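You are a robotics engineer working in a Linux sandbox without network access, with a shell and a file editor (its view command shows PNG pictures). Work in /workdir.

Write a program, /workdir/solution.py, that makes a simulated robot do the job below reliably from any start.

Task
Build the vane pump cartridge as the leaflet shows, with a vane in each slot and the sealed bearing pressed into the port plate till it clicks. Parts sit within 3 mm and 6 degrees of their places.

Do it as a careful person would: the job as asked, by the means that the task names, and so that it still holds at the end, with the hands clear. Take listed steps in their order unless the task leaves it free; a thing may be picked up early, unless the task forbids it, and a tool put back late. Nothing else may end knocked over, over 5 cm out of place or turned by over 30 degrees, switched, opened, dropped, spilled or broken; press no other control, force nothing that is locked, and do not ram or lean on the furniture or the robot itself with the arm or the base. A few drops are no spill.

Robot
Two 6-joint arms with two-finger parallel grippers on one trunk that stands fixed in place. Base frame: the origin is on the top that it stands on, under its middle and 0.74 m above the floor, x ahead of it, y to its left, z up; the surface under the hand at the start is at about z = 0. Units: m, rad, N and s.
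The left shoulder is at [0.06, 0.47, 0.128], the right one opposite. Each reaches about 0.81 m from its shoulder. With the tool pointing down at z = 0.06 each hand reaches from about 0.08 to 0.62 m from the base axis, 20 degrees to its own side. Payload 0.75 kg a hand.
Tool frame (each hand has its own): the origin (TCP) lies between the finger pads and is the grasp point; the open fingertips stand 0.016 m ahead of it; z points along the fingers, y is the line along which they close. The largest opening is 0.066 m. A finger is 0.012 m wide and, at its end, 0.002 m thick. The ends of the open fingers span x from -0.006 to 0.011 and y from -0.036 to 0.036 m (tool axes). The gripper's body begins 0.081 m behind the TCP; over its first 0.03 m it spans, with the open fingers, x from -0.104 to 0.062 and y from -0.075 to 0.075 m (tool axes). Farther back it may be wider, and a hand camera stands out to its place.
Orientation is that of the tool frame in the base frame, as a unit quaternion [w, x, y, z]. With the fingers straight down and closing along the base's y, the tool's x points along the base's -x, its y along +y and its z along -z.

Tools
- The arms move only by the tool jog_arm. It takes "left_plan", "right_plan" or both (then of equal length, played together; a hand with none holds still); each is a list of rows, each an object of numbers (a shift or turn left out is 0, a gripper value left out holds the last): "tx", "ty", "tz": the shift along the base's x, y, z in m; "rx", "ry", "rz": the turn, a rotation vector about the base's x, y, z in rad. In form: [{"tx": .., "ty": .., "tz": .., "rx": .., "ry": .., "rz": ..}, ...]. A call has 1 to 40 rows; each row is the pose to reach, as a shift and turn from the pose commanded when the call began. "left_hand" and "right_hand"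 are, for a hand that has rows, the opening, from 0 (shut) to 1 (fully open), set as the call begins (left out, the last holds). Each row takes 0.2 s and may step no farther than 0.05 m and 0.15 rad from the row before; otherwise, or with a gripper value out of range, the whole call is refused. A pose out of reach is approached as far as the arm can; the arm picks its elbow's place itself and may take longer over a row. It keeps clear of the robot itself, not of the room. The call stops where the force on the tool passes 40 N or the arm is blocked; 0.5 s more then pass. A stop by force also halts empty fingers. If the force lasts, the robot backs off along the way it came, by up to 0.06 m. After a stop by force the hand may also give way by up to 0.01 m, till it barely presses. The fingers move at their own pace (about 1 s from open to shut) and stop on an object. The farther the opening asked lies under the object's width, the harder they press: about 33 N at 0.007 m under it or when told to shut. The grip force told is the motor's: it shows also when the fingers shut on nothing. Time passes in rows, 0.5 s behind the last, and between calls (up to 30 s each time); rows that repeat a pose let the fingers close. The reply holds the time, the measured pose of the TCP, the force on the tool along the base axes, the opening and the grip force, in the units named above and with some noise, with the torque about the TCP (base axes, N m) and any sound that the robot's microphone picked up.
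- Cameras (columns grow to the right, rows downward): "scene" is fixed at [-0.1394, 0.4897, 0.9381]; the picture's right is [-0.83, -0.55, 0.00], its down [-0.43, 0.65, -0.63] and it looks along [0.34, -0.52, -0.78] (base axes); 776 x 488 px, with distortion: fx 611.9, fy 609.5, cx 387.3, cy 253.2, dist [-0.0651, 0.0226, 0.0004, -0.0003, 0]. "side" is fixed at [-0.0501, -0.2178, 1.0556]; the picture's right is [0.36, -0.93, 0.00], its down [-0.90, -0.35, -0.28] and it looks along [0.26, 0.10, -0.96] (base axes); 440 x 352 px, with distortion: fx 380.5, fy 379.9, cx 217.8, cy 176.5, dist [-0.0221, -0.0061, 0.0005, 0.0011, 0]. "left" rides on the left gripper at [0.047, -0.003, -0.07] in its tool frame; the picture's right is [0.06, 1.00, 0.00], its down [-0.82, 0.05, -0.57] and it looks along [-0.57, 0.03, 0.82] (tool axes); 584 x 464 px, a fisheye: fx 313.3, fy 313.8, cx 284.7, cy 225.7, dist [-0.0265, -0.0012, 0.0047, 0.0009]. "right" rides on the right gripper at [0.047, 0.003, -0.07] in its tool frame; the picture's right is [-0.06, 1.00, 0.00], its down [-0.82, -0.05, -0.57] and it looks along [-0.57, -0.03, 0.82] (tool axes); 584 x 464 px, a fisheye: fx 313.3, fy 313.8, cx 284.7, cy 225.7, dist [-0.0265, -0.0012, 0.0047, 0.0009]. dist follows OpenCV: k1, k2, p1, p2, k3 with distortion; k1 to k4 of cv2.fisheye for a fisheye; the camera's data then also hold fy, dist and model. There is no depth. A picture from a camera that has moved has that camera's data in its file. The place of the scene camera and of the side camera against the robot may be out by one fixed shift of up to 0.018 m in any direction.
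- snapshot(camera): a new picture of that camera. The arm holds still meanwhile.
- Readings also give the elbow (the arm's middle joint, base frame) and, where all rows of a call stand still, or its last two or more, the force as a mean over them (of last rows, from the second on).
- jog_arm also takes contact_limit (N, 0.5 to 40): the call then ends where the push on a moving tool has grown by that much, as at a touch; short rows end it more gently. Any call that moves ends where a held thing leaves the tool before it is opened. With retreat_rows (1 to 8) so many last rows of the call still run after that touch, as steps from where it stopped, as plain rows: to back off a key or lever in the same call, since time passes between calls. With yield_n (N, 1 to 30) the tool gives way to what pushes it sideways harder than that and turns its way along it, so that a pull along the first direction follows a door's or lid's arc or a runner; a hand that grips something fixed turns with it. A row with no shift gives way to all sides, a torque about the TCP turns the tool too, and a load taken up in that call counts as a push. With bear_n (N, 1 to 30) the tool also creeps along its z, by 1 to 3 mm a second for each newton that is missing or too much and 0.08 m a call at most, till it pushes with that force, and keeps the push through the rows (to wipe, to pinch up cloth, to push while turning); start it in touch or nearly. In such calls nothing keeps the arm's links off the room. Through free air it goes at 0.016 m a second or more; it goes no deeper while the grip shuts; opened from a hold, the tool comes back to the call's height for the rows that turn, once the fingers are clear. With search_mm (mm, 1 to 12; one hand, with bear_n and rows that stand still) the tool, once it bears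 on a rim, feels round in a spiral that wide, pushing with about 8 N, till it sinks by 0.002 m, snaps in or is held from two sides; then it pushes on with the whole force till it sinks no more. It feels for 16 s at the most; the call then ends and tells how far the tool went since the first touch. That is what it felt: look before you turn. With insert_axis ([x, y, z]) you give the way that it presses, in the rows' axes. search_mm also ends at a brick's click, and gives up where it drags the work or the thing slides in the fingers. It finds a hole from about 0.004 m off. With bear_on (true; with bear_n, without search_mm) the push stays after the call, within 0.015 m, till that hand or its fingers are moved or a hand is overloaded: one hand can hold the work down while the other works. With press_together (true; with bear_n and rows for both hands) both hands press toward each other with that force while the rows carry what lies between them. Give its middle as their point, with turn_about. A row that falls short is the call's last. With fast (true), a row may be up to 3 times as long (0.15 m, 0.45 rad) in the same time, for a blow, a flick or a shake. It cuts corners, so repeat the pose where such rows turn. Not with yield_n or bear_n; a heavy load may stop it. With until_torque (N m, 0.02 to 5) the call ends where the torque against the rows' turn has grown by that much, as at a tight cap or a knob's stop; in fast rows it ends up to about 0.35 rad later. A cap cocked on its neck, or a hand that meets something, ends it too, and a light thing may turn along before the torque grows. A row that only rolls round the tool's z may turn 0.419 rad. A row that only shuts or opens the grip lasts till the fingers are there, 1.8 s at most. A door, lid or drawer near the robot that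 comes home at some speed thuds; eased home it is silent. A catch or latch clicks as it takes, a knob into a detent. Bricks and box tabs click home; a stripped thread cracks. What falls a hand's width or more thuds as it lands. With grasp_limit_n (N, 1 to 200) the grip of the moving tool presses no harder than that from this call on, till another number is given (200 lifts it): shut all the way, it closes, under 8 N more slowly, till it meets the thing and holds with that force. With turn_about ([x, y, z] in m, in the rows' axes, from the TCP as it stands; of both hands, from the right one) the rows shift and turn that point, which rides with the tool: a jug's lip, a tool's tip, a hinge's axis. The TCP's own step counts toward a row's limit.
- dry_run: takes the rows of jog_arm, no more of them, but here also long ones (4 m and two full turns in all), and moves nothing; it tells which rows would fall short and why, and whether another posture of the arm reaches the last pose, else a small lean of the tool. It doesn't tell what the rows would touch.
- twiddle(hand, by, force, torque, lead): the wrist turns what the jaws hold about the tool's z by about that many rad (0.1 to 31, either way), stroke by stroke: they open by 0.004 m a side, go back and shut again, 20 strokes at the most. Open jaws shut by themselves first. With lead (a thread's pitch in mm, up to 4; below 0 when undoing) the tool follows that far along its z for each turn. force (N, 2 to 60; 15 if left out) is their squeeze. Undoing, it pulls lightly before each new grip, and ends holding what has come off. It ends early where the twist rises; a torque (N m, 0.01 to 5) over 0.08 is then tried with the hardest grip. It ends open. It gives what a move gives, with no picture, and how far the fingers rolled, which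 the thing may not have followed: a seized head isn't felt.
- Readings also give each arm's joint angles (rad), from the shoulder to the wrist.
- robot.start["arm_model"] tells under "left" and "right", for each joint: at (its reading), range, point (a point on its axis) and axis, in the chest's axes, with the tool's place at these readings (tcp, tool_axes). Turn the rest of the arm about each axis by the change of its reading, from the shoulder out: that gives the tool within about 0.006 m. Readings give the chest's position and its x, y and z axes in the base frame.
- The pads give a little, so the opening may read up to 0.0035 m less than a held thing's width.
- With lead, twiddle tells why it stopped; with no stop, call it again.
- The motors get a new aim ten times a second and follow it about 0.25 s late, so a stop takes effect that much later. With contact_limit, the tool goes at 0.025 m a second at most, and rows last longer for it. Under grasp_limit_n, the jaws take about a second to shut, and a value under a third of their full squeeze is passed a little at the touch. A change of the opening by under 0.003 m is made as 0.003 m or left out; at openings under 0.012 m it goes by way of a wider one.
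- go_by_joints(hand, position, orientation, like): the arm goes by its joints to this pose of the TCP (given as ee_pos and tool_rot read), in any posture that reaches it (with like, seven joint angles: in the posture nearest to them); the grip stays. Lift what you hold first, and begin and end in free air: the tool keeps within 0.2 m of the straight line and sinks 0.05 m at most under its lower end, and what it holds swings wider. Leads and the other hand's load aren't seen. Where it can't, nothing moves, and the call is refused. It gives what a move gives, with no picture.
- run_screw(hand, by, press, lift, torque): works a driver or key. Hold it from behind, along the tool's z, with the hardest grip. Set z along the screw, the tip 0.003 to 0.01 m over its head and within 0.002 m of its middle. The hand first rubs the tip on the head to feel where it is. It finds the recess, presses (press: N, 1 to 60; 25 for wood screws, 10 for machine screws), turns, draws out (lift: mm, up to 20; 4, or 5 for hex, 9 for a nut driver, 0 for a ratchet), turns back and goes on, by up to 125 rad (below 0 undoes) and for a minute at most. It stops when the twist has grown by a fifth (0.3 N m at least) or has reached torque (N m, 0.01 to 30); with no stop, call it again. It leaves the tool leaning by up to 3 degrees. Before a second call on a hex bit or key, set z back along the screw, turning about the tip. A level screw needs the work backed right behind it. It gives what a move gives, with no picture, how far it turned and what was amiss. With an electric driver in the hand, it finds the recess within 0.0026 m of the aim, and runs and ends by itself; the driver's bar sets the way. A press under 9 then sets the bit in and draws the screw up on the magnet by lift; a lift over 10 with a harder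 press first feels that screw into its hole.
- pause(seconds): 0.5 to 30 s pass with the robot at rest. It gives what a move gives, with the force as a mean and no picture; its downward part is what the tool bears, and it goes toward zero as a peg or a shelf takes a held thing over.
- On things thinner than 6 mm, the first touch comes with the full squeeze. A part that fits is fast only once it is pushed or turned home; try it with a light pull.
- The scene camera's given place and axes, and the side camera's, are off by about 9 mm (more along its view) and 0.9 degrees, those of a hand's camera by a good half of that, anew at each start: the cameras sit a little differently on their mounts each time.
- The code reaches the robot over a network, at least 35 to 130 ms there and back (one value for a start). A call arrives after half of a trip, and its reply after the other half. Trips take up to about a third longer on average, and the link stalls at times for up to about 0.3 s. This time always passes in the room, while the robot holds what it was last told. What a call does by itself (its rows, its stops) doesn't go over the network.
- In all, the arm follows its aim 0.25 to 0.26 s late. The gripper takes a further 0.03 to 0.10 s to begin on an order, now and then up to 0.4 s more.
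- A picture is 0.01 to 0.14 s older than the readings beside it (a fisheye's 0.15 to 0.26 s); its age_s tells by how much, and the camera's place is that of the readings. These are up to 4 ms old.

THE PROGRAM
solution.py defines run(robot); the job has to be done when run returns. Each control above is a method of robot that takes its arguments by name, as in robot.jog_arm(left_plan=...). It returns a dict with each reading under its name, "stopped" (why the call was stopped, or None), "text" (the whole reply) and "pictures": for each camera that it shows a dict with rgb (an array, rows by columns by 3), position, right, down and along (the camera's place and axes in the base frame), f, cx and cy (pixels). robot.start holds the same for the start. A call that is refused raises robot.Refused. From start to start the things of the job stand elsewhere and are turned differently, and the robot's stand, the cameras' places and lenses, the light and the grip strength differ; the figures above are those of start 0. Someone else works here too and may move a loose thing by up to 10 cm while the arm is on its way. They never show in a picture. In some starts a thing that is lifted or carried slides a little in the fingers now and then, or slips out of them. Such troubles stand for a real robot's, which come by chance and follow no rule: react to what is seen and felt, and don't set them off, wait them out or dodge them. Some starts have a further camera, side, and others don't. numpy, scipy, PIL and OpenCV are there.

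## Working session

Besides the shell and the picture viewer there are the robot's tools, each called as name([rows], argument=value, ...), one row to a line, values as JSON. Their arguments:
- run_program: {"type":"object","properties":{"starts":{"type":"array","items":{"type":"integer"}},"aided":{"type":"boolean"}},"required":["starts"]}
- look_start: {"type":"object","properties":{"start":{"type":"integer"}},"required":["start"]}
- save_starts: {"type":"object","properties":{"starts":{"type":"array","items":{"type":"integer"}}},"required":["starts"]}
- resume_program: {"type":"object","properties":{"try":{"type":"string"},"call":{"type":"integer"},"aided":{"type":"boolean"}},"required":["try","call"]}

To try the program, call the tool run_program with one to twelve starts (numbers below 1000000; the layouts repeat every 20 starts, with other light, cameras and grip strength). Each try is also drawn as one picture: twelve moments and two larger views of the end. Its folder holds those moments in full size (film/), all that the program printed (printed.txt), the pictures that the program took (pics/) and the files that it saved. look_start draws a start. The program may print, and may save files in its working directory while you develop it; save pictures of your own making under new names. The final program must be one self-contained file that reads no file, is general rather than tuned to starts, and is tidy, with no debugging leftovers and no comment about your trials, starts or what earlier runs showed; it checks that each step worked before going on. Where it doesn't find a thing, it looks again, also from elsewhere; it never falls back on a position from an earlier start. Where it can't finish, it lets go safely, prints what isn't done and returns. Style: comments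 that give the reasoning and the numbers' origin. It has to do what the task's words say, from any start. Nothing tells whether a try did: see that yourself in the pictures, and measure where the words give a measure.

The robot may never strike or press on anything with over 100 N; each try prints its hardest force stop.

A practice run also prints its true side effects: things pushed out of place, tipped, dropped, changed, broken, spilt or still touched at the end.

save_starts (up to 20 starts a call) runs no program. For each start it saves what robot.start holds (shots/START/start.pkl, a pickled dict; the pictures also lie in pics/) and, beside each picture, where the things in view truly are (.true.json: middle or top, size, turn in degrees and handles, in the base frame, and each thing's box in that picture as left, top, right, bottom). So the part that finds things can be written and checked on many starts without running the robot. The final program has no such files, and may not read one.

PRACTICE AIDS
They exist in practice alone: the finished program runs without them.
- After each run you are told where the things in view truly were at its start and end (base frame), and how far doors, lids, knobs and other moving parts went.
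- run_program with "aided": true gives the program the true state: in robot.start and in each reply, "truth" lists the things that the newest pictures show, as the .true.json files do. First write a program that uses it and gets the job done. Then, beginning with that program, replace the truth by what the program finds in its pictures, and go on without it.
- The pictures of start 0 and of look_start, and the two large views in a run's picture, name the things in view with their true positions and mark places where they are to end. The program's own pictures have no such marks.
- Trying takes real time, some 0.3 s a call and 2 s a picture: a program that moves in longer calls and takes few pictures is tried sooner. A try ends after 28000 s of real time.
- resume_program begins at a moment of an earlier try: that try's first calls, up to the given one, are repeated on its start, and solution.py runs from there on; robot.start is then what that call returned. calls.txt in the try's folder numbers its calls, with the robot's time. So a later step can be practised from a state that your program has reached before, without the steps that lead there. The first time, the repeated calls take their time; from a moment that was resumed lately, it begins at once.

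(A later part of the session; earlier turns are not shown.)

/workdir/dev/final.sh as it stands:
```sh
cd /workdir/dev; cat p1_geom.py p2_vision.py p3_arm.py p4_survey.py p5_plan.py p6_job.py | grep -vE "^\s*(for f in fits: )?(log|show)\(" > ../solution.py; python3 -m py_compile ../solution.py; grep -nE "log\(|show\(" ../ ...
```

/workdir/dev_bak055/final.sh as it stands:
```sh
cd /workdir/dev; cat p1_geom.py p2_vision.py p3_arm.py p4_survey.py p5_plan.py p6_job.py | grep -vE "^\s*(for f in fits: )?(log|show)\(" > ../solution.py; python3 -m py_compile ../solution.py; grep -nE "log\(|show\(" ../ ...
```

```bash
cd /workdir/dev; grep -E "radius|pressed|drawn|stroke" ../runs/066_start1022/log.txt; rm -f resume.txt sab.txt; mkdir -p ../dev_bak066; cp p?_*.py rec.py ../dev_bak066/; sh final.sh; python3 -m pyflakes ../solution.py; sed -n 1,330p ../solution.py
```

```text
[3] === radius 19.4 turn 0.5
[6] === radius 23.1 turn -0.1
[14] === stroke left lean -30
[16]  pressed [-1.64 -1.02 -0.43] [-0.2, 1.1, 8.2]
[17]  drawn [-5.09 -2.09 -0.46] [-6.8, 12.9, 5.8]
[21] === radius 19.3 turn -0.9
  2102  14309 104603 ../solution.py
"""Builds the vane pump cartridge: cam ring, rotor, six vanes, port plate, bearing.

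The fits have a few tenths of a millimetre of play, while the arms' readings are off by
millimetres and degrees.  So everything is measured with the hand cameras, by fitting
edge models of the parts to the pictures, and each part is steered relative to its seat.

Job.step holds the plan: look round and calibrate, fit each part in the leaflet's order, look
down on it to see that it sits, and at last press the bearing till it clicks.  A part that has
moved or slipped out is searched for again.
"""
from collections import Counter
from functools import lru_cache
from itertools import chain, product

import cv2
import numpy as np
from scipy.optimize import least_squares
from scipy.spatial import ConvexHull
from scipy.spatial.transform import Rotation

MM = 1e-3
DEG = np.pi / 180
UNITS = np.repeat([MM, DEG], 3)        # of a shift and a turn
UP = np.array([0.0, 0.0, 1.0])


# --------------------------------------------------------------------------------------
# Rigid motions, as 4 x 4 matrices in metres
# --------------------------------------------------------------------------------------

def pose(turn=None, place=None):
    T = np.eye(4)
    if turn is not None:
        T[:3, :3] = turn
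    if place is not None:
        T[:3, 3] = place
    return T


def inverse(T):
    return pose(T[:3, :3].T, -T[:3, :3].T @ T[:3, 3])


def apply(T, points):
    return np.asarray(points) @ T[:3, :3].T + T[:3, 3]


def rot(vector):
    return cv2.Rodrigues(np.array(vector, float))[0]


def rotvec(T):
    return Rotation.from_matrix(T[:3, :3]).as_rotvec()


def shift(x=0.0, y=0.0, z=0.0):
    return pose(None, [x, y, z])


def spin(angle):
    return pose(rot([0, 0, angle]))


def pitch(angle):
    return pose(rot([0, angle, 0]))


def twist(x):
    """The pose with shift x[:3] and rotation vector x[3:]."""
    return pose(rot(x[3:6]), x[:3])


def untwist(T):
    return np.r_[T[:3, 3], rotvec(T)]


def yaw_of(T):
    return np.arctan2(T[1, 0], T[0, 0])


def tilt_of(T):
    return np.arccos(np.clip(T[2, 2], -1, 1))


def wrap(angle, period=2 * np.pi):
    return (angle + period / 2) % period - period / 2


def norm(v):
    return float(np.linalg.norm(v))


def rigid(T):
    """T without the skew that rounding leaves, which would grow as poses are chained."""
    u, _, vt = np.linalg.svd(T[:3, :3])
    return pose(u @ vt, T[:3, 3])


def levelled(T):
    """T set upright, if it is so within what a fit can tell."""
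    return pose(spin(yaw_of(T))[:3, :3], T[:3, 3]) if tilt_of(T) < 5 * DEG else T


def blend(A, B, t):
    """The pose a fraction t of the way from A to B."""
    return pose(rot(t * rotvec(B @ inverse(A))) @ A[:3, :3], A[:3, 3] + t * (B[:3, 3] - A[:3, 3]))


# --------------------------------------------------------------------------------------
# Edge models.  Sizes are in mm, as measured from close pictures of the parts from many
# sides.  A part's frame has its origin in the middle of its underside, z up.
# --------------------------------------------------------------------------------------

def arc(radius, z, n, at=(0, 0), span=(0, 360), radius_y=None):
    """n points and their tangents along a level circle or ellipse."""
    ry = radius if radius_y is None else radius_y
    a = (span[0] + (span[1] - span[0]) * (np.arange(n) + 0.5) / n) * DEG
    tangent = np.c_[-radius * np.sin(a), ry * np.cos(a), np.zeros(n)]
    return np.c_[at[0] + radius * np.cos(a), at[1] + ry * np.sin(a), np.full(n, z),
                 tangent / np.linalg.norm(tangent, axis=1)[:, None]]


def line(a, b, n):
    a, b = np.array(a, float), np.array(b, float)
    t = (np.arange(n)[:, None] + 0.5) / n
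    return np.c_[a + t * (b - a), np.tile((b - a) / norm(b - a), (n, 1))]


def rectangle(a, b, z, na, nb, corner=0.0):
    return np.vstack([line((corner - a, s * b, z), (a - corner, s * b, z), na) for s in (1, -1)]
                     + [line((s * a, corner - b, z), (s * a, b - corner, z), nb) for s in (1, -1)])


def moved(edges, T):
    return np.c_[apply(T, edges[:, :3] * MM) / MM, edges[:, 3:] @ T[:3, :3].T]


def repeated(edges, times):
    """The edges, repeated evenly round the z axis."""
    return np.vstack([moved(edges, spin(2 * np.pi * k / times)) for k in range(times)])


def ports(z):
    """The two kidney-shaped oil ports that both brass plates have."""
    ends = [line((22.3 * np.cos(a), 22.3 * np.sin(a), z), (28.9 * np.cos(a), 28.9 * np.sin(a), z), 3)
            for a in (-65.8 * DEG, -34.1 * DEG)]
    return repeated(np.vstack([arc(r, z, 6, span=(-65.8, -34.1)) for r in (22.3, 28.9)] + ends), 2)


def bore(angle):
    """The radius of the cam ring's oval bore, at that angle from the line of its holes."""
    return 1 / np.hypot(np.cos(angle) / 29.05, np.sin(angle) / 32.8)


def in_cylinder(P, radius, z0, z1, x=0.0):
    return ((P[..., 0] - x) ** 2 + P[..., 1] ** 2 < radius ** 2) & (P[..., 2] > z0) & (P[..., 2] < z1)


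def in_box(P, a, b, z0, z1):
    return (abs(P[..., 0]) < a) & (abs(P[..., 1]) < b) & (P[..., 2] > z0) & (P[..., 2] < z1)


class Model:
    """What can be seen of a thing.

    top: level edges seen from anywhere above, for searching.  more: further edges.
    posts: upright cylinders (radius, z0, z1, x, points), whose outline depends on the view.
    solid: tells which points are inside; a little undersize, so that no edge hides itself.
    period: the turn about z after which the thing looks the same (0: any).
    disc: whether it is round, seen from above.  rests: other ways in which it can lie.
    ledges: the heights of its faces on which a fallen part may come to lie.
    """

    def __init__(self, name, top, more=(), posts=(), solid=None, period=0.0, disc=False, rests=(), ledges=()):
        self.name, self.ledges = name, ledges
        self.top = np.vstack(top)
        self.edges = np.vstack([self.top, *more])
        self.posts, self.solid, self.period = posts, solid, period
        self.disc, self.rests = disc, [np.eye(4), *rests]
        self.low, self.high = self.edges[:, :3].min(0), self.edges[:, :3].max(0)
        self.middle = (self.low + self.high) / 2 * MM
        # Points all over the thing (m), to keep the hand away from.
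        self.cloud = np.vstack([self.edges] + [arc(r, z, 10, at=(x, 0)) for r, z0, z1, x, _ in posts
                                               for z in np.linspace(z0, z1 + 2, 9)])[:, :3] * MM

    def bottom(self, T):
        """The height (m) of its lowest point, in the pose T."""
        return apply(T, self.cloud)[:, 2].min()

    def covers(self, P):
        """Whether points (mm) lie over or under the thing."""
        if self.disc:
            return np.hypot(P[..., 0], P[..., 1]) < self.high[0]
        return ((P[..., :2] > self.low[:2]) & (P[..., :2] < self.high[:2])).all(-1)

    def outline(self, eye):
        parts = [self.edges]
        for radius, z0, z1, x, n in self.posts:
            towards = np.arctan2(eye[1], eye[0] - x)
            aside = np.arccos(radius / max(np.hypot(eye[1], eye[0] - x), radius))
            for a in (towards - aside, towards + aside):
                foot = (x + radius * np.cos(a), radius * np.sin(a))
                parts.append(line((*foot, z0), (*foot, z1), n))
        return np.vstack(parts)


class Vane(Model):
    """A vane, with those lengths along x, y and z.  It is black, so only its outline shows: that
    of a block with edges chamfered by 1 mm."""

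    def __init__(self, *size):
        half = np.array(size) / 2
        self.corners = np.array([signs * (half - 1 + face) + [0, 0, half[2]]
                                 for signs in product((1, -1), repeat=3) for face in np.eye(3)])
        self.hull = ConvexHull(self.corners)
        super().__init__("vane", [rectangle(*half[:2], z, 5, 3) for z in (0, half[2], size[2])], period=np.pi,
                         solid=lambda P: in_box(P, *(half[:2] - 0.7), 0.7, size[2] - 0.7))

    def outline(self, eye):
        front = self.hull.equations @ [*eye, 1] > 0
        rim = [self.corners[np.delete(self.hull.simplices[facet], k)]
               for facet, k in zip(*np.nonzero(front[:, None] & ~front[self.hull.neighbors]))]
        return np.vstack([line(a, b, max(int(norm(b - a)), 5)) for a, b in rim if norm(b - a) > 2])


class Toppled(Model):
    """A round part that lies on its rim, its top towards +x.  standing: those of its edges that
    look the same however far it has rolled; lying: their pose."""

    def __init__(self, standing, lying, rests):
        self.standing, self.lying = standing, lying
        edges = self.outline(1000 * UP)
        upper = edges[:, 2] > lying[2, 3] / MM - 1
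        super().__init__(standing.name, [edges[upper]], [edges[~upper]], period=2 * np.pi, rests=rests,
                         solid=lambda P: standing.solid(apply(inverse(lying), P * MM) / MM))

    def outline(self, eye):
        return moved(self.standing.outline(apply(inverse(self.lying), eye * MM) / MM), self.lying)


class Group:
    """Things that stand on one another, as one model in the frame of the first."""

    def __init__(self, things):
        self.members = [(t.model, inverse(things[0].T) @ t.T) for t in things]
        self.middle = things[0].model.middle

    def outline(self, eye):
        return np.vstack([moved(model.outline(apply(inverse(T), eye * MM) / MM), T) for model, T in self.members])

    def solid(self, P):
        return np.any([model.solid(apply(inverse(T), P * MM) / MM) for model, T in self.members], 0)


DECK = 46.0          # the face of the fixture's brass plate, over the bench
PIN_X, PIN_TOP = 35.5, 83.0
RING_H = 24.0
STUB, ROTOR_FACE, SHAFT_TOP = 14.0, 38.0, 72.0
PLATE_H, BOSS_TOP, SEAT_FLOOR = 6.0, 19.0, 14.0
BEARING_H = 10.0
VANE_W, VANE_T, VANE_H = 14.0, 4.8, 24.0
VANE_R = 20.2        # a seated vane's middle, from the rotor's axis
RACK_FLOOR, RACK_PITCH = 4.0, 32.0


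def fixture_solid(P):
    return (in_cylinder(P, 41.6, 0, DECK - 0.6) | in_cylinder(P, 43.6, 0, 35) | in_cylinder(P, 50.1, 0, 21.5)
            | in_box(P, 69.5, 69.5, 0, 9.7) | in_cylinder(abs(P), 2.7, 0, PIN_TOP - 2, PIN_X)
            | in_cylinder(abs(P) - [58.7, 58.7, 0], 6, 0, 17))


def ring_solid(P):
    return in_cylinder(P, 41.5, 0.3, RING_H - 0.4) & ((P[..., 0] / 29.4) ** 2 + (P[..., 1] / 33.2) ** 2 > 1)


def rotor_solid(P):
    return in_cylinder(P, 26.3, STUB + 0.3, ROTOR_FACE - 0.3) | in_cylinder(P, 5.6, 0.5, SHAFT_TOP - 1)


def plate_solid(P):
    return (in_cylinder(P, 41.6, 0.3, PLATE_H - 0.3)
            | in_cylinder(P, 17.3, 1, BOSS_TOP - 0.4) & ~in_cylinder(P, 15.4, SEAT_FLOOR - 0.4, BOSS_TOP + 1))


FIXTURE = Model(
    "fixture",
    top=[arc(42, DECK - 0.3, 110), arc(6.4, DECK - 1, 16), ports(DECK), rectangle(69.9, 69.9, 10.05, 36, 36, 3),
         repeated(arc(8.45, 10.45, 12, at=(58.75, 58.75)), 4)],
    more=[arc(50.6, 21.9, 70), arc(42, 38.15, 60), rectangle(70, 70, -0.5, 30, 30, 3)],
    posts=[(3, DECK + 1, PIN_TOP - 3, s * PIN_X, 14) for s in (1, -1)],
    solid=fixture_solid, period=np.pi, ledges=(10, DECK, PIN_TOP))
RING = Model(
    "cam ring",
    top=[arc(42, RING_H, 110), arc(29.05, RING_H, 90, radius_y=32.8), repeated(arc(3.55, RING_H, 14, at=(PIN_X, 0)), 2)],
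    posts=[(42, 2, RING_H - 2, 0, 8)], solid=ring_solid, period=np.pi, disc=True, ledges=(RING_H,))
ROTOR = Model(
    "rotor",
    top=[repeated(np.vstack([arc(27, ROTOR_FACE, 10, span=(8, 52)), line((12.5, -2, ROTOR_FACE), (12.5, 2, ROTOR_FACE), 2)]
                            + [line((13.5, y, ROTOR_FACE), (25.8, y, ROTOR_FACE), 7) for y in (3.05, -3.05)]), 6)],
    more=[repeated(np.vstack([arc(27, STUB + 1, 6, span=(8, 52))]
                             + [line((26.8, y, STUB + 2), (26.8, y, ROTOR_FACE - 1), 6) for y in (2.65, -2.65)]), 6)],
    posts=[(5.9, 1, STUB - 1, 0, 6), (27, STUB + 2, ROTOR_FACE - 1, 0, 8), (5.9, ROTOR_FACE + 1, SHAFT_TOP - 2, 0, 18)],
    solid=rotor_solid, period=np.pi / 3, disc=True,
    rests=[shift(z=2.8 * MM) @ pitch(33 * DEG)])           # tipped off its stub, onto its rim
PLATE = Model(
    "port plate",
    top=[arc(42, PLATE_H, 110), repeated(arc(3.35, PLATE_H, 14, at=(PIN_X - 0.3, 0)), 2), ports(PLATE_H),
         arc(18, BOSS_TOP - 0.7, 44), arc(15.2, BOSS_TOP, 30), arc(6.6, SEAT_FLOOR - 0.3, 16)],
    more=[arc(42, 0.7, 70)], solid=plate_solid, period=np.pi, disc=True, ledges=(PLATE_H,))
BEARING = Model(
    "bearing",
    top=[arc(14, BEARING_H - 1, 36), arc(11.9, BEARING_H, 44), arc(8.5, BEARING_H, 36), arc(6.15, BEARING_H, 24)],
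    more=[arc(14, 0.3, 30)], posts=[(14, 1, BEARING_H - 1, 0, 5)],
    solid=lambda P: in_cylinder(P, 13.6, 0.3, BEARING_H - 1.1) | in_cylinder(P, 12, 0.3, BEARING_H - 0.3), disc=True)
RACK = Model(
    "vane rack",
    top=[rectangle(99.7, 19.9, 12, 80, 16)], more=[rectangle(99.7, 19.9, 0, 40, 8)],
    solid=lambda P: in_box(P, 99.3, 19.5, 0.3, 11.7), period=np.pi, ledges=(12,))
BLOCK = Model(
    "rotor block",
    top=[rectangle(35, 35, 16, 24, 24), arc(6.5, 16, 16)], more=[rectangle(35, 35, 0, 16, 16)],
    solid=lambda P: in_box(P, 34.6, 34.6, 0.3, 15.7), period=np.pi / 2, ledges=(16,))
VANE = Vane(VANE_W, VANE_T, VANE_H)
FLAT_VANE, EDGEWISE_VANE = Vane(VANE_H, VANE_W, VANE_T), Vane(VANE_H, VANE_T, VANE_W)
TOPPLED_ROTOR = Toppled(
    Model("rotor", [arc(26.8, STUB + 0.3, 70), arc(26.8, ROTOR_FACE - 0.3, 70), arc(5.6, 0.3, 14), arc(5.6, SHAFT_TOP - 0.3, 14)],
          posts=ROTOR.posts, solid=rotor_solid),
    lying=shift(z=27 * MM) @ pitch(90 * DEG) @ shift(z=-(STUB + ROTOR_FACE) / 2 * MM),
    rests=[shift(z=6.3 * MM) @ pitch(32 * DEG)])           # further over, onto the end of its shaft
# For each way in which a part that has fallen over may lie: the part, and how it is turned to stand.
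python3.13: No module named pyflakes
```

```bash
cd /workdir; sed -n 330,640p solution.py
```

```text
# For each way in which a part that has fallen over may lie: the part, and how it is turned to stand.
FALLEN = {model: (VANE, shift(z=VANE_H / 2 * MM) @ spin(yaw * DEG) @ pitch(-90 * DEG) @ shift(*-model.middle))
          for model, yaw in ((FLAT_VANE, 90), (EDGEWISE_VANE, 0))}
FALLEN[TOPPLED_ROTOR] = (ROTOR, inverse(TOPPLED_ROTOR.lying))
# The leaflet's frame is in the middle of its lower edge, x pointing to its back.
LEAFLET_SLOPE = np.array([186.0, 0, 265.0])
LEAFLET = Model("leaflet", [line(t * LEAFLET_SLOPE - [0, 210, 0], t * LEAFLET_SLOPE + [0, 210, 0], 30) for t in np.linspace(0, 1, 20)])
# The robot's own mast: its foot, its joint and its pole, which leans back.
MAST = Model("mast", [arc(54, z, 30) for z in (10, 25, 40)] + [arc(42, z, 24) for z in (55, 70, 85, 100)]
             + [arc(25, z, 16, at=(0.2 * (100 - z), 0)) for z in range(115, 400, 15)], disc=True)
# And the foot of each arm, with the turret on it.
FOOT = Model("foot", [arc(108, 5, 60)] + [arc(70, z, 36) for z in range(20, 170, 15)], disc=True)


def finger_model(width):
    """The outlines of the two fingers in the tool's frame, at that opening (mm)."""
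    edges = []
    for s in (1, -1):
        h = 1.023 * width / 2           # touching the deck shows the readings to be that much small
        edges += [line((-3.0, s * (h + 0.15), 14), (-24.9, s * (h + 6.26), -46.4), 40),
                  line((8.2, s * (h + 3.25), 14), (14.15, s * (h + 16.14), -15.7), 30),
                  line((-1, s * (h - 0.12), 16), (6, s * (h - 0.12), 16), 8)]
    return Model("fingers", edges)


# --------------------------------------------------------------------------------------
# Pictures, and fitting the models to them
# --------------------------------------------------------------------------------------

class View:
    """A picture with its lens and its colour gradients.

    T is the camera's pose in the base frame; free marks the pixels that no finger covers.
    """

    def __init__(self, picture):
        self.rgb = picture["rgb"]
        self.h, self.w = self.rgb.shape[:2]
        self.f = np.array([picture["f"], picture.get("fy", picture["f"])])
        self.c = np.array([picture["cx"], picture["cy"]])
        self.k = np.r_[picture.get("dist", ()), np.zeros(5)]
        self.fisheye = picture.get("model") == "fisheye"
        self.T = rigid(pose(np.c_[picture["right"], picture["down"], picture["along"]], picture["position"]))
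        self.free = np.ones((self.h, self.w), bool)
        # Steel and bench are about equally bright, so two colour differences join the brightness.
        r, g, b = np.moveaxis(self.rgb.astype(np.float32), 2, 0)
        self.channels = cv2.GaussianBlur(np.dstack([(r + g + b) / 3, 1.2 * (g - r), 0.8 * (b - (r + g) / 2)]), (0, 0), 0.8)

    def project(self, P):
        """Pixels of points given in the camera's frame."""
        k = self.k
        if self.fisheye:
            r = np.hypot(P[..., 0], P[..., 1]) + 1e-12
            t = np.arctan2(r, P[..., 2])
            bent = t * (1 + t ** 2 * (k[0] + t ** 2 * (k[1] + t ** 2 * (k[2] + t ** 2 * k[3]))))
            return P[..., :2] * (bent / r)[..., None] * self.f + self.c
        xy = P[..., :2] / np.maximum(P[..., 2:], 1e-3)
        r2 = np.minimum((xy ** 2).sum(-1, keepdims=True), 2.0)
        return xy * (1 + r2 * (k[0] + r2 * k[1])) * self.f + self.c

    def ray(self, uv):
        """The direction of a pixel; the lens's few per cent of distortion do not matter here."""
        xy = (np.asarray(uv) - self.c) / self.f
        d = norm(xy) + 1e-12
        t = d if self.fisheye else np.arctan(d)
        return np.r_[xy / d * np.sin(t), np.cos(t)]

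    def sees(self, uv):
        i = np.round(uv).astype(int)
        inside = (i[..., 0] > 4) & (i[..., 0] < self.w - 5) & (i[..., 1] > 4) & (i[..., 1] < self.h - 5)
        return inside & self.free[i[..., 1].clip(0, self.h - 1), i[..., 0].clip(0, self.w - 1)]

    def colours(self, T, points):
        """The colours at those of a thing's points (mm) that are in view."""
        uv = self.project(apply(inverse(self.T) @ T, np.asarray(points)[:, :3] * MM))
        i = np.round(uv[self.sees(uv)]).astype(int)
        return self.rgb[i[:, 1], i[:, 0]].astype(float)

    def brassiness(self, T, points):
        """The share of those points that show brass.  Its red is twice its blue, while the
        bench and all other things are about grey."""
        colours = self.colours(T, points)
        return float((colours[:, 0] > 1.45 * colours[:, 2] + 3).sum()) / max(len(colours), 1)

    def greyness(self, T, points):
        """The share of those points that are as grey as a vane's top: no brass, and not as
        near to the picture's white as brass comes in a glare."""
        red, _, blue = self.colours(T, points).T
        white = np.percentile(self.rgb[self.free, 0], 99.5)
        return float((red < np.minimum(1.33 * blue + 3, 0.79 * white)).sum()) / len(points)

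    def blackness(self, brightness):
        """From 0 to 1.  A vane has 0.2 to 0.7 of the brightness of the bench, which fills most
        of a picture."""
        return np.clip(3 - brightness / (0.3 * np.median(self.channels[self.free, 0])), 0, 1)

    # These two take 9 MB a view, so they are kept only for the view in use.
    @lru_cache(maxsize=1)
    def gradients(self):
        return gradients(self.channels)

    @lru_cache(maxsize=1)
    def field(self):
        return cv2.GaussianBlur(edge_field(*self.gradients(), self.free), (0, 0), 1.5)

    def nearest_edges(self, uv, normal, reach):
        """Along each normal, the best edge within reach (px): its offset and a weight up to 1."""
        steps = np.arange(-reach - 1, reach + 1.01, 0.5)
        at = (uv[:, None] + steps[None, :, None] * normal[:, None]).astype(np.float32)
        gx, gy = (cv2.remap(g, at[..., 0], at[..., 1], cv2.INTER_CUBIC) for g in self.gradients())
        nx, ny = normal[:, 0, None, None], normal[:, 1, None, None]
        across = np.linalg.norm(gx * nx + gy * ny, axis=2)
        strength = np.maximum(across - np.linalg.norm(gy * nx - gx * ny, axis=2), 0)
        strength[:, 1:-1] *= (across[:, 1:-1] >= across[:, :-2]) & (across[:, 1:-1] > across[:, 2:])
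        strength[:, [0, -1]] = 0
        # Grain gives gradients of 1 to 2 grey levels a pixel, a part's edge 4 and more.
        j = (strength / (strength + 4) * np.exp(-(steps / reach) ** 2)).argmax(1).clip(1, len(steps) - 2)
        i = np.arange(len(uv))
        before, peak, after = across[i, j - 1], across[i, j], across[i, j + 1]
        between = np.clip(0.5 * (before - after) / np.minimum(before - 2 * peak + after, -1e-6), -1, 1)
        return steps[j] + 0.5 * between, strength[i, j] ** 2 / (strength[i, j] ** 2 + 9)


def gradients(image):
    return cv2.Scharr(image, cv2.CV_32F, 1, 0) / 32, cv2.Scharr(image, cv2.CV_32F, 0, 1) / 32


def edge_field(gx, gy, valid):
    """Cosine and sine of twice the edge's direction, fading out for edges as faint as the grain."""
    xx, yy, xy = (gx * gx).sum(2), (gy * gy).sum(2), (gx * gy).sum(2)
    return np.dstack([xx - yy, 2 * xy]) * (valid / (xx + yy + 12)).astype(np.float32)[..., None]


def visible_edges(view, model, T, others=()):
    """The model's edge points (m) that the view shows, with their pixels and normals there.

    others: (model, pose) of further things that may stand in the way.
    """
    seen = inverse(view.T) @ T
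    eye = inverse(seen)[:3, 3] / MM
    edges = model.outline(eye)
    uv = view.project(apply(seen, edges[:, :3] * MM))
    keep = view.sees(uv)
    edges, uv = edges[keep], uv[keep]
    sight = eye - edges[:, :3]
    sight /= np.linalg.norm(sight, axis=1)[:, None]
    # Each line of sight is followed for 90 mm, past the tallest thing, in steps thinner than any wall.
    trail = edges[:, None, :3] + sight[:, None] * np.arange(1.5, 90, 2.0)[None, :, None]
    keep = np.ones(len(edges), bool)
    for other, where in [(model, T), *others]:
        if other.solid:
            keep &= ~other.solid(apply(inverse(where) @ T, trail * MM) / MM).any(1)
    edges, uv = edges[keep], uv[keep]
    along = view.project(apply(seen, (edges[:, :3] + 0.1 * edges[:, 3:]) * MM)) - uv
    along /= np.linalg.norm(along, axis=1)[:, None] + 1e-12
    return edges[:, :3] * MM, uv, np.c_[along[:, 1], -along[:, 0]]


class Fit:
    """A pose measured in a view.  score: the share of the visible edge points that lie on an
    edge of the picture; count: their number; information: the pose's inverse covariance."""

    def __init__(self, view, T, score=0.0, count=0, information=None):
        self.view, self.seen = view, inverse(view.T) @ T
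        self.score, self.count, self.information = score, count, information

    @property
    def T(self):
        return self.view.T @ self.seen


def fit(view, model, T, spread, others=(), reach=6, prior=None):
    """Moves the model from T till its edges lie on the picture's.

    spread: how far (3 shifts in mm, 3 turns in degrees; the model's axes) it may lie from
    prior, or else from T.  The search narrows from reach pixels to 1.5.
    """
    prior = T if prior is None else prior
    pull = np.diag(1 / (spread * UNITS) ** 2)
    to_camera = inverse(view.T)
    for r in [r for r in (14, 10, 8, 6, 4, 3, 2) if r <= reach] + [1.5, 1.5]:
        P, uv, normal = visible_edges(view, model, T, others)
        if len(P) < 12:
            return Fit(view, T)
        offset, weight = view.nearest_edges(uv, normal, r)
        target = (uv * normal).sum(1) + offset
        for _ in range(3):
            nudged = np.array([apply(to_camera @ T @ N, P) for N in NUDGES])
            errors = (view.project(nudged) * normal).sum(2) - target
            error, slope = errors[0], (errors[1:] - errors[0]).T / 1e-5
            w = weight / (1 + (error / (0.35 * r)) ** 2)
            # Neighbouring points err alike, so each counts as good to a pixel only, or worse
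            # while the search is still wide.
            information = slope.T @ (slope * w[:, None]) / (r / 1.5)
            drift = untwist(inverse(prior) @ T)
            T = T @ twist(-np.linalg.solve(information + pull, slope.T @ (w * error) / (r / 1.5) + pull @ drift))
    return Fit(view, T, float((weight * (abs(error) < 1.2)).mean()), len(P), information)


NUDGES = [np.eye(4)] + [twist(1e-5 * e) for e in np.eye(6)]


def doubled(normal):
    """Normals in the form that edge_field has: cosine and sine of twice their angle."""
    return np.c_[normal[:, 0] ** 2 - normal[:, 1] ** 2, 2 * normal.prod(1)]


def further_turn(view, model, T):
    """How far, up to 20 degrees, a round part is turned from T about its axis.  Its rim fits at
    any turn, so only the edges that run across it count: those of its holes and slots."""
    radial = abs((model.top[:, :2] * model.top[:, 3:5]).sum(1)) > 0.3 * np.hypot(*model.top[:, :2].T)
    marks = Model(model.name, [model.top[radial]], solid=model.solid)

    def agreement(angle):
        _, uv, normal = visible_edges(view, marks, T @ spin(angle))
        i = np.round(uv).astype(int)
        return (view.field()[i[:, 1], i[:, 0]] * doubled(normal)).sum()

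    # One hole in its place gives 6 to 9, chance up to 2.
    return max(np.arange(-20, 21) * DEG, key=lambda angle: agreement(angle) - 10 * abs(angle))


def slide(view, model, T, reach, others=()):
    """Slides the model's outline over the picture by up to reach pixels, to where it fits best."""
    _, uv, normal = visible_edges(view, model, T, others)
    if len(uv) < 12:
        return Fit(view, T)
    low = np.floor(uv.min(0)).astype(int)
    cell = np.round(uv).astype(int) - low
    stencil = np.zeros((cell[:, 1].max() + 1, cell[:, 0].max() + 1, 2), np.float32)
    np.add.at(stencil, (cell[:, 1], cell[:, 0]), doubled(normal))
    field = cv2.copyMakeBorder(view.field(), reach, reach, reach, reach, cv2.BORDER_CONSTANT)
    window = field[low[1]:low[1] + stencil.shape[0] + 2 * reach, low[0]:low[0] + stencil.shape[1] + 2 * reach]
    _, best, _, at = cv2.minMaxLoc(cv2.matchTemplate(window, stencil, cv2.TM_CCORR))
    middle = uv.mean(0)
    swing = pose(rot(np.cross(view.ray(middle), view.ray(middle + at - reach))))
    change = apply(view.T @ swing @ inverse(view.T) @ T, model.middle) - apply(T, model.middle)
    return Fit(view, pose(None, change) @ T, best / len(uv), len(uv))


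def fit_best(view, model, guesses, spread, reach, others=(), keep=3):
    """Slides each guess into place, fits the most promising ones and returns the best fit."""
    slid = sorted(((slide(view, model, T, reach, others), T) for T in guesses), key=lambda s: -s[0].score)
    fits = [fit(view, model, s.T, spread, others, prior=T) for s, T in slid[:keep]]
    return max(fits, key=lambda f: f.score)


def turned(T, period, step):
    """T at turns about its z, step degrees apart, over one period."""
    return [T @ spin(a) for a in np.arange(0, max(period, 1e-6) - 1e-9, step * DEG)]


class Plan:
    """A picture redrawn as a plan at any height, to search for things on: of the square that
    reaches half (m) to each side of the point middle."""
    CELL = 1.5 * MM                 # about a pixel, seen from the stations

    def __init__(self, view, middle, half):
        self.x, self.y = np.meshgrid(*(np.arange(c - half, c + half, self.CELL, dtype=np.float32) for c in middle))
        self.view, self.levels = view, {}

    def level(self, z):
        if z not in self.levels:
            view = self.view
            P = apply(inverse(view.T), np.dstack([self.x, self.y, np.full_like(self.x, z * MM)]))
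            uv = view.project(P).astype(np.float32)
            valid = cv2.erode((view.sees(uv) & (P[..., 2] > 0)).astype(np.uint8), np.ones((3, 3), np.uint8))
            image = cv2.GaussianBlur(cv2.remap(view.channels, uv[..., 0], uv[..., 1], cv2.INTER_LINEAR), (0, 0), 0.6)
            self.levels[z] = cv2.GaussianBlur(edge_field(*gradients(image), valid), (0, 0), 0.9)
        return self.levels[z]

    def match(self, edges):
        """How well level edges (mm) fit when centred on each cell."""
        half = int(np.hypot(edges[:, 0], edges[:, 1]).max() * MM / self.CELL) + 2
        heights = np.round(edges[:, 2] / 6) * 6             # 3 mm of height shift an edge by a cell or two
        score = np.zeros(self.x.shape, np.float32)
        for height in np.unique(heights):
            some = edges[heights == height]
            cell = np.round(some[:, :2] * MM / self.CELL).astype(int) + half
            stencil = np.zeros((2 * half + 1, 2 * half + 1, 2), np.float32)
            np.add.at(stencil, (cell[:, 1], cell[:, 0]), np.c_[some[:, 4] ** 2 - some[:, 3] ** 2, -2 * some[:, 3] * some[:, 4]])
            field = cv2.copyMakeBorder(self.level(height), *[half] * 4, cv2.BORDER_CONSTANT)
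            score += cv2.matchTemplate(field, stencil, cv2.TM_CCORR)
        return score / len(edges)

    def under(self, model, T):
        """The cells that a thing covers."""
        return model.covers(apply(inverse(T), np.dstack([self.x, self.y, np.zeros_like(self.x)])) / MM)

    def search(self, model, rest, cells):
        """The two likeliest (score, pose) of the model lying as in pose rest on one of the cells."""
        # A round part's edges are smeared round its axis, so that one stencil serves for all its turns.
        edges = repeated(model.top, 17) if model.disc else model.top
        if model.disc:
            yaws = [0.0] if tilt_of(rest) < DEG else np.arange(0, 360, 20) * DEG
        else:
            yaws = np.arange(0, model.period, 6 / norm(model.high[:2]))     # its corners move by 6 mm a step
        best, best_yaw = np.full(cells.shape, -1.0), np.zeros(cells.shape)
        for yaw in yaws:
            score = self.match(moved(edges, spin(yaw) @ rest))
            better = cells & (score > best)
            best[better], best_yaw[better] = score[better], yaw
        found = []
        for _ in range(2):
            i, j = np.unravel_index(best.argmax(), best.shape)
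            found.append((best[i, j], shift(self.x[i, j], self.y[i, j]) @ spin(best_yaw[i, j]) @ rest))
            cv2.circle(best, (int(j), int(i)), 16, -1.0, -1)
        return found

# --------------------------------------------------------------------------------------
# The arms
```

```bash
cd /workdir; sed -n 640,1000p solution.py
```

```text
# The arms
# --------------------------------------------------------------------------------------

# Link sizes and joint ranges as robot.start["arm_model"] gives them.
UPPER_ARM, ELBOW_OFFSET, FOREARM, HAND = 0.3, 0.05955, 0.3, 0.1998
FULL_REACH = np.hypot(UPPER_ARM, ELBOW_OFFSET) + FOREARM
JOINT_LOW = np.array([-3.054, -1.815, 0.035, -3.054, -1.833, -3.054])
JOINT_HIGH = np.array([3.054, 1.222, 3.107, 3.054, 2.199, 3.054])
# A joint's reading falls short of its command by the sag under the arm's weight and by half
# its friction band; both measured by coming to one pose from either side (degrees, a joint;
# SAG and BAND_GROWTH per N m).
SAG = np.array([0, 0.155, 0.19, 0, 0, 0]) * DEG
BAND = np.array([0.19, 0.21, 0.21, 0.16, 0.08, 0.32]) * DEG
BAND_GROWTH = np.array([0, 0.063, 0.063, 0, 0, 0]) * DEG
MAX_OPENING, PAD_GIVE = 66.0, 3.5                 # mm; the opening may read that much under what is held
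TIP = np.array([2.6, 0, 16]) * MM                 # the middle of the fingers' ends, in the tool's frame
PADS = shift(*TIP - [0, 0, 7 * MM])               # the middle of what they grip with
DOWN = pose(np.diag([-1.0, 1.0, -1.0]))           # fingers down, the camera looking along +x
# A finger's corners (mm; x, y from its inner face at the tip, z): at the tip, at the foot of
# the knuckle, and at its root, from its outline in the hand's pictures.
FINGER = [(-2.4, 0, 16), (7.7, 0, 16), (7.7, 2.2, 16), (-2.4, 2.2, 16),
          (-14, 3, -17), (14.3, 3, -17), (14.3, 16.7, -17), (-14, 16.7, -17),
          (22, 3, -30), (24, 29, -26), (-34, 8, -70), (15, 4, -70), (15, 30, -70), (-34, 30, -70)]


class Setback(Exception):
    """A step went wrong in a way that starting it afresh may mend."""


class Unfinished(Exception):
    """The job can't be finished."""


def turn_y(a):
    c, s = np.cos(a), np.sin(a)
    return np.array([[c, 0, s], [0, 1, 0], [-s, 0, c]])


def turn_z(a):
    c, s = np.cos(a), np.sin(a)
    return np.array([[c, -s, 0], [s, c, 0], [0, 0, 1]])


def off_the_mast(T, distance=0.2):
    """T moved out to that distance from the mast; at 0.2 m the hand can turn freely."""
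    return shift(*(T[:2, 3] * max(min(distance, 0.2) / norm(T[:2, 3]) - 1, 0))) @ T


class Arm:
    """One arm with its gripper and camera.  Poses are true ones, as far as calibrated."""

    def __init__(self, robot, side):
        self.robot, self.side = robot, side
        self.sense = 1 if side == "right" else -1          # the left arm's upright axes are mirrored
        self.shoulder = np.array([0.06, -0.47 * self.sense, 0.128])
        self.reply = robot.start
        self.aim = self.read_pose()                        # the pose last commanded
        self.errors = np.zeros(16)                         # see joint_errors and tool_at
        self.mount = inverse(self.aim) @ View(robot.start["pictures"][side]).T
        self.heard = ""
        self.wanted = self.q                               # the joint readings last asked for
        self.heading = np.zeros(6)                         # the way each joint last turned, -1 to 1
        self.lead, self.landings = np.zeros(6), 0          # what landing here has shown the command to lack
        self.intent, self.snags = self.aim, []             # where it is to work, and where that has failed

    # ---- kinematics

    def links(self, q):
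        """Joint places, joint axes and the tool's pose at joint angles q."""
        base = turn_z(self.sense * q[0])
        fore = base @ turn_y(q[1] + q[2])
        rolled = fore @ turn_z(self.sense * q[3])
        hand = rolled @ turn_y(q[4])
        elbow = self.shoulder + base @ turn_y(q[1]) @ [ELBOW_OFFSET, 0, UPPER_ARM]
        wrist = elbow + FOREARM * fore[:, 2]
        axes = [self.sense * UP, base[:, 1], base[:, 1], self.sense * fore[:, 2], rolled[:, 1], self.sense * hand[:, 2]]
        return (np.array([self.shoulder, self.shoulder, elbow, wrist, wrist, wrist]), np.array(axes),
                pose(hand @ turn_z(self.sense * q[5]), wrist + HAND * hand[:, 2]))

    def forward(self, q):
        return self.links(q)[2]

    def stretch(self, T):
        return norm(T[:3, 3] - HAND * T[:3, 2] - self.shoulder)

    def backward(self, T):
        """The joint angles for a tool pose, elbow up; out of reach, those that come nearest."""
        wrist = T[:3, 3] - HAND * T[:3, 2] - self.shoulder
        upper, d = FULL_REACH - FOREARM, min(norm(wrist), FULL_REACH - 0.002)
        bend = np.arccos((d * d - upper ** 2 - FOREARM ** 2) / (2 * upper * FOREARM))
        kink = np.arctan2(ELBOW_OFFSET, UPPER_ARM)
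        lift = (np.arctan2(np.hypot(*wrist[:2]), wrist[2]) - kink
                - np.arctan2(FOREARM * np.sin(bend), upper + FOREARM * np.cos(bend)))
        swing = np.arctan2(wrist[1], wrist[0])
        R = (turn_z(swing) @ turn_y(lift + bend + kink)).T @ T[:3, :3]
        return np.array([self.sense * swing, lift, bend + kink, self.sense * np.arctan2(R[1, 2], R[0, 2]),
                         np.arccos(np.clip(R[2, 2], -1, 1)), self.sense * np.arctan2(R[2, 1], -R[2, 0])])

    def weight_torques(self, q):
        """Guessed at 0.8 kg a link; the factors fitted to these torques make up for the guess."""
        places, axes, tool = self.links(q)
        middles = [(places[1] + places[2]) / 2, (places[2] + places[3]) / 2, (places[3] + tool[:3, 3]) / 2]
        torques = np.zeros(6)
        for j, first in ((1, 0), (2, 1), (3, 2), (4, 2)):
            lever = sum(middles[first:]) - (3 - first) * places[j]
            torques[j] = 0.8 * 9.81 * (lever[0] * axes[j, 1] - lever[1] * axes[j, 0])
        return torques

    def joint_errors(self, q, errors):
        """True minus read joint angles: an offset each, and four joints' give under the weight."""
        return errors[:6] + np.r_[0, errors[6:10], 0] * self.weight_torques(q)

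    def tool_at(self, q, errors=None):
        errors = self.errors if errors is None else errors
        return self.forward(q + self.joint_errors(q, errors)) @ twist(errors[10:])

    def joints_for(self, T):
        """The readings at which the tool is truly at T."""
        q = self.backward(T @ inverse(twist(self.errors[10:])))
        return q - self.joint_errors(q - self.joint_errors(q, self.errors), self.errors)

    def reaches(self, T):
        """Whether T is in reach, with room for corrections and away from a straight wrist."""
        if self.stretch(T) > FULL_REACH - 0.008:
            return False
        q = self.joints_for(T)
        return bool(np.all(q > JOINT_LOW + 0.1) and np.all(q < JOINT_HIGH - 0.1) and q[4] > 0.35 and q[2] > 0.5)

    def pulled_in(self, T):
        """T, or if it is out of reach the nearest pose at its height that is not."""
        for _ in range(3):              # the wrist bends only so far
            q = self.backward(T)
            T = pose(rot(min(JOINT_HIGH[4] - 0.12 - q[4], 0) * self.links(q)[1][4]) @ T[:3, :3], T[:3, 3])
        wrist = T[:3, 3] - HAND * T[:3, 2] - self.shoulder
        keep = np.sqrt(max((FULL_REACH - 0.014) ** 2 - wrist[2] ** 2, 0.01)) / norm(wrist[:2])
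        return shift(*(min(keep - 1, 0) * wrist[:2])) @ T

    def raised(self, T, height):
        """T, higher by that much (m), as far as the arm can."""
        T = shift(z=height) @ T
        return T if self.reaches(T) else self.pulled_in(T)

    # ---- readings

    def receive(self, reply):
        self.reply = reply
        self.heard += str(reply.get("heard", ""))

    def read_pose(self):
        w, x, y, z = self.reply[self.side + "_tool_rot"]
        return pose(Rotation.from_quat([x, y, z, w]).as_matrix(), self.reply[self.side + "_ee_pos"])

    @property
    def q(self):
        return self.backward(self.read_pose())

    @property
    def tool(self):
        return self.tool_at(self.q)

    @property
    def opening(self):
        return self.reply[self.side + "_grip_width"] / MM

    # ---- moving

    def take_command(self):
        """Commands the present pose outright, as rows only count from the last command."""
        self.aim = self.read_pose()
        try:
            self.receive(self.robot.go_by_joints(
                hand=self.side, position=self.reply[self.side + "_ee_pos"],
                orientation=self.reply[self.side + "_tool_rot"], like=self.reply[self.side + "_joint angles"]))
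        except self.robot.Refused:
            pass                        # the command is then the pose that was reached, to some millimetres
        self.wanted = self.q

    def call(self, aims, **options):
        """One jog_arm through the given commanded poses; tells why, if it ended early."""
        rows = [dict(zip(("tx", "ty", "tz", "rx", "ry", "rz"),
                         map(float, np.r_[T[:3, 3] - self.aim[:3, 3], rotvec(T @ inverse(self.aim))]))) for T in aims]
        try:
            self.receive(self.robot.jog_arm(**{self.side + "_plan": rows}, **options))
        except self.robot.Refused as refusal:
            raise Setback(refusal) from None
        self.aim = aims[-1]
        stopped = self.reply["stopped"] or next((key for key in self.reply if "out of reach" in key), None)
        if stopped:
            self.take_command()
        return stopped

    def command_for(self, q):
        """The pose to command so that the joints come to read q."""
        self.heading = np.clip(self.heading + (q - self.wanted) / (0.15 * DEG), -1, 1)
        self.wanted = q
        torques = self.weight_torques(q)
        return self.forward(q - SAG * torques + (BAND + BAND_GROWTH * abs(torques)) * self.heading + self.lead)

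    def follow(self, path, hold=1):
        """Goes through the joint readings in path, one a row."""
        aims = [self.aim]
        for q in path:
            a, b = aims[-1], self.command_for(q)
            # A row may step 0.05 m and 0.15 rad.
            n = int(max(norm(b[:3, 3] - a[:3, 3]) / 0.048, norm(rotvec(b @ inverse(a))) / 0.145)) + 1
            aims += [blend(a, b, (k + 1) / n) for k in range(n)]
        aims = aims[1:] + aims[-1:] * hold
        while aims:
            # A row's turn is counted from the call's start and has to stay under half a turn.
            n = next((k for k, T in enumerate(aims[:40]) if norm(rotvec(T @ inverse(self.aim))) > 2.9), 40)
            stopped = self.call(aims[:n])
            if stopped:
                raise Setback(stopped)
            aims = aims[n:]

    @property
    def target(self):
        return self.tool_at(self.wanted)

    def swing(self, a, b, step):
        """Joint readings from pose a to b, starting and ending gently, clear of the mast.  The
        hand turns about the upright, so what it holds stays level, and that way round in which
        the last joint has room."""
        qa, qb = self.joints_for(a), self.joints_for(b)
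        yaws = [np.arctan2(-T[0, 1], T[1, 1]) for T in (a, b)]
        turn = self.sense * ((qb - qa)[0] - (qb - qa)[5])
        turn += wrap(yaws[1] - yaws[0] - turn)
        leans = [spin(-yaw) @ T for yaw, T in zip(yaws, (a, b))]
        n = int(1.5 * max(norm(b[:3, 3] - a[:3, 3]) / step, abs(qb - qa).max() / min(0.16, 6 * step))) + 1
        path = []
        for t in np.arange(1, n) / n:
            t = t * t * (3 - 2 * t)
            T = spin(yaws[0] + t * turn) @ blend(*leans, t)
            T[:3, 3] = a[:3, 3] + t * (b[:3, 3] - a[:3, 3])
            q = self.joints_for(self.pulled_in(off_the_mast(T, min(norm(a[:2, 3]), norm(b[:2, 3])))))
            even = qa[5] + t * (qb[5] - qa[5])
            path.append(np.r_[q[:5], np.clip(even + wrap(q[5] - even), -2.98, 2.98)])
        return path + [qb]

    def move(self, *goals, step=0.04, hold=2):
        """Goes through the goals at up to step metres a row."""
        poses = [self.target, *goals]
        self.lead, self.landings = np.zeros(6), 0
        self.follow([q for a, b in zip(poses, poses[1:]) if norm(untwist(inverse(a) @ b)) > 1e-4
                     for q in self.swing(a, b, step)] or [self.wanted], hold)

    def travel(self, goal, height, step=0.04):
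        """Goes to goal with the fingertips at that height or more on the way."""
        ends = [self.raised(T, max(height - apply(T, TIP)[2], 0)) for T in (self.target, goal)]
        self.move(ends[0], off_the_mast(ends[0]), off_the_mast(ends[1]), ends[1], goal, step=step)

    def straight(self, a, b):
        """Joint readings from a to b in even rows of about 4 mm: the arm follows these
        smoothly, while it ignores much shorter ones or jumps at them."""
        n = max(round(norm(b[:3, 3] - a[:3, 3]) / 0.004), 1)
        return [self.joints_for(blend(a, b, (k + 1) / n)) for k in range(n)]

    def glide(self, dz, hold=1):
        """Goes straight up by dz (mm), or down."""
        self.follow(self.straight(self.target, shift(z=dz * MM) @ self.target), hold)

    def lag(self):
        """How far (mm) the hand is above where it is wanted."""
        return (self.tool - self.target)[2, 3] / MM

    def sink(self, depth, give=8):
        """Goes down by depth (mm), or till it is held up by give (mm).  The arm pushes with
        about 2 N for each millimetre that it is held up."""
        free = self.lag()
        while depth > 1 and self.lag() - free < give:
            step = min(depth if depth < 11 else 8, give + 3 - max(self.lag() - free, 0))
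            depth -= step
            self.glide(-step)

    def feel(self):
        """Feels round for the hole that the held part has just missed, and follows it down."""
        if not self.call([self.aim] * 2, bear_n=5, search_mm=4, insert_axis=[0, 0, -1]):
            self.take_command()         # the search has moved the command, by an unknown amount

    def rise(self, height):
        """Takes the push off, and goes up by height (mm) from where the hand is."""
        top = self.target[2, 3] + (height + max(self.lag(), 0)) * MM

        def go():
            way = top - self.target[2, 3]
            self.follow([self.joints_for(self.raised(self.target, z)) for z in np.linspace(0, way, max(round(way / 0.004), 1) + 1)[1:]], hold=0)

        try:
            go()
        except Setback:             # coming off a thing that was pressed counts as losing it
            go()

    def land(self, T, rise):
        """Comes down on T from rise (mm) above it.

        Friction makes small corrections hit or miss, but the same approach ends about 0.5 mm
        from the same place.  So each correction is a new landing, the joints that rest on the way
        down coming from one side each time.
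        """
        top, here = shift(z=rise * MM) @ T, self.target
        up = shift(z=max(top[2, 3] - here[2, 3], 0)) @ here
        q = self.joints_for(top)
        hook = [q - t * np.array([1.0, 0, 0, 0.6, 0, 1.5]) * DEG for t in (1, 1, 0.5, 0, 0)]
        path = self.swing(here, up, 0.015) if up[2, 3] > here[2, 3] else []
        if norm(untwist(inverse(up) @ top) / UNITS) > 6:
            path += self.swing(up, top, 0.02)
        self.follow(path + hook + self.straight(top, T), hold=2)
        if norm((self.tool - T)[:3, 3]) > 0.012:            # twice what load and friction explain
            self.take_command()
            raise Setback("something is in the hand's way")
        # The lead is the mean of what the landings lacked; load and friction make up to 1.5 degrees.
        self.landings += 1
        self.lead = np.clip(self.lead + (self.wanted - self.q) / (self.landings + 0.2), -1.5 * DEG, 1.5 * DEG)

    def grip(self, opening, rows=6):
        """Sets the opening (mm), the arm holding still."""
        self.call([self.aim] * rows, **{self.side + "_hand": float(np.clip(opening / MAX_OPENING, 0, 1))})

    # ---- looking

    def facing(self, point, yaw, lean, distance, angle=21 * DEG):
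        """The tool pose from which the camera sees the point at that distance, and at that
        angle from the tool's axis.  At 21 degrees the picture is clearest of the fingers."""
        R = (spin(yaw) @ pitch(lean) @ DOWN)[:3, :3]
        return pose(R, point - R @ (distance * np.array([-np.sin(angle), 0, np.cos(angle)]) + self.mount[:3, 3]))

    def look(self):
        """A picture from the hand's camera, with the fingers masked."""
        view = View(self.robot.snapshot(camera=self.side)["pictures"][self.side])
        view.q, view.opening = self.q, self.opening
        view.arm, view.T = self, self.tool @ self.mount
        view.free = self.unhidden(view)
        return view

    def unhidden(self, view):
        """False on the fingers, and outside the lens's circle."""
        hidden = np.zeros((view.h, view.w), np.uint8)
        for s in (1, -1):
            corners = (np.array(FINGER) + [0, 1.023 * view.opening / 2, 0]) * [1, s, 1] * MM
            for hull in (corners[:8], corners[4:]):
                between = np.concatenate([hull[:, None] * t + hull[None] * (1 - t) for t in (0.2, 0.5, 1)]).reshape(-1, 3)
                uv = view.project(apply(inverse(self.mount), between))
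                cv2.fillConvexPoly(hidden, cv2.convexHull(np.round(uv).astype(np.int32)), 1)
        v, u = np.ogrid[:view.h, :view.w]
        hidden[np.hypot(u - view.c[0], v - view.c[1]) > 322] = 1         # px: where the pictures turn black
        return cv2.dilate(hidden, cv2.getStructuringElement(cv2.MORPH_ELLIPSE, (7, 7))) == 0

    def find_mount(self):
        """Measures where the camera sits from the open fingers' outlines.  The given place is off
        by some millimetres, twice as much along the view, and the direction by half a degree."""
        view = View(self.robot.snapshot(camera=self.side)["pictures"][self.side])
        view.T = self.mount
        fingers = finger_model(self.opening)
        guesses = [shift(*self.mount[:3, :3] @ off * MM) for off in product((-10, 0, 10), (-10, 0, 10), range(-28, 29, 4))]
        found = fit_best(view, fingers, guesses, (6, 6, 6, 0.3, 0.3, 0.3), 24, keep=6)
        if found.score < 0.82:          # the true place scores over 0.9, one that fits in part up to 0.75
            return False
        self.mount = inverse(found.T) @ self.mount
        return True
```

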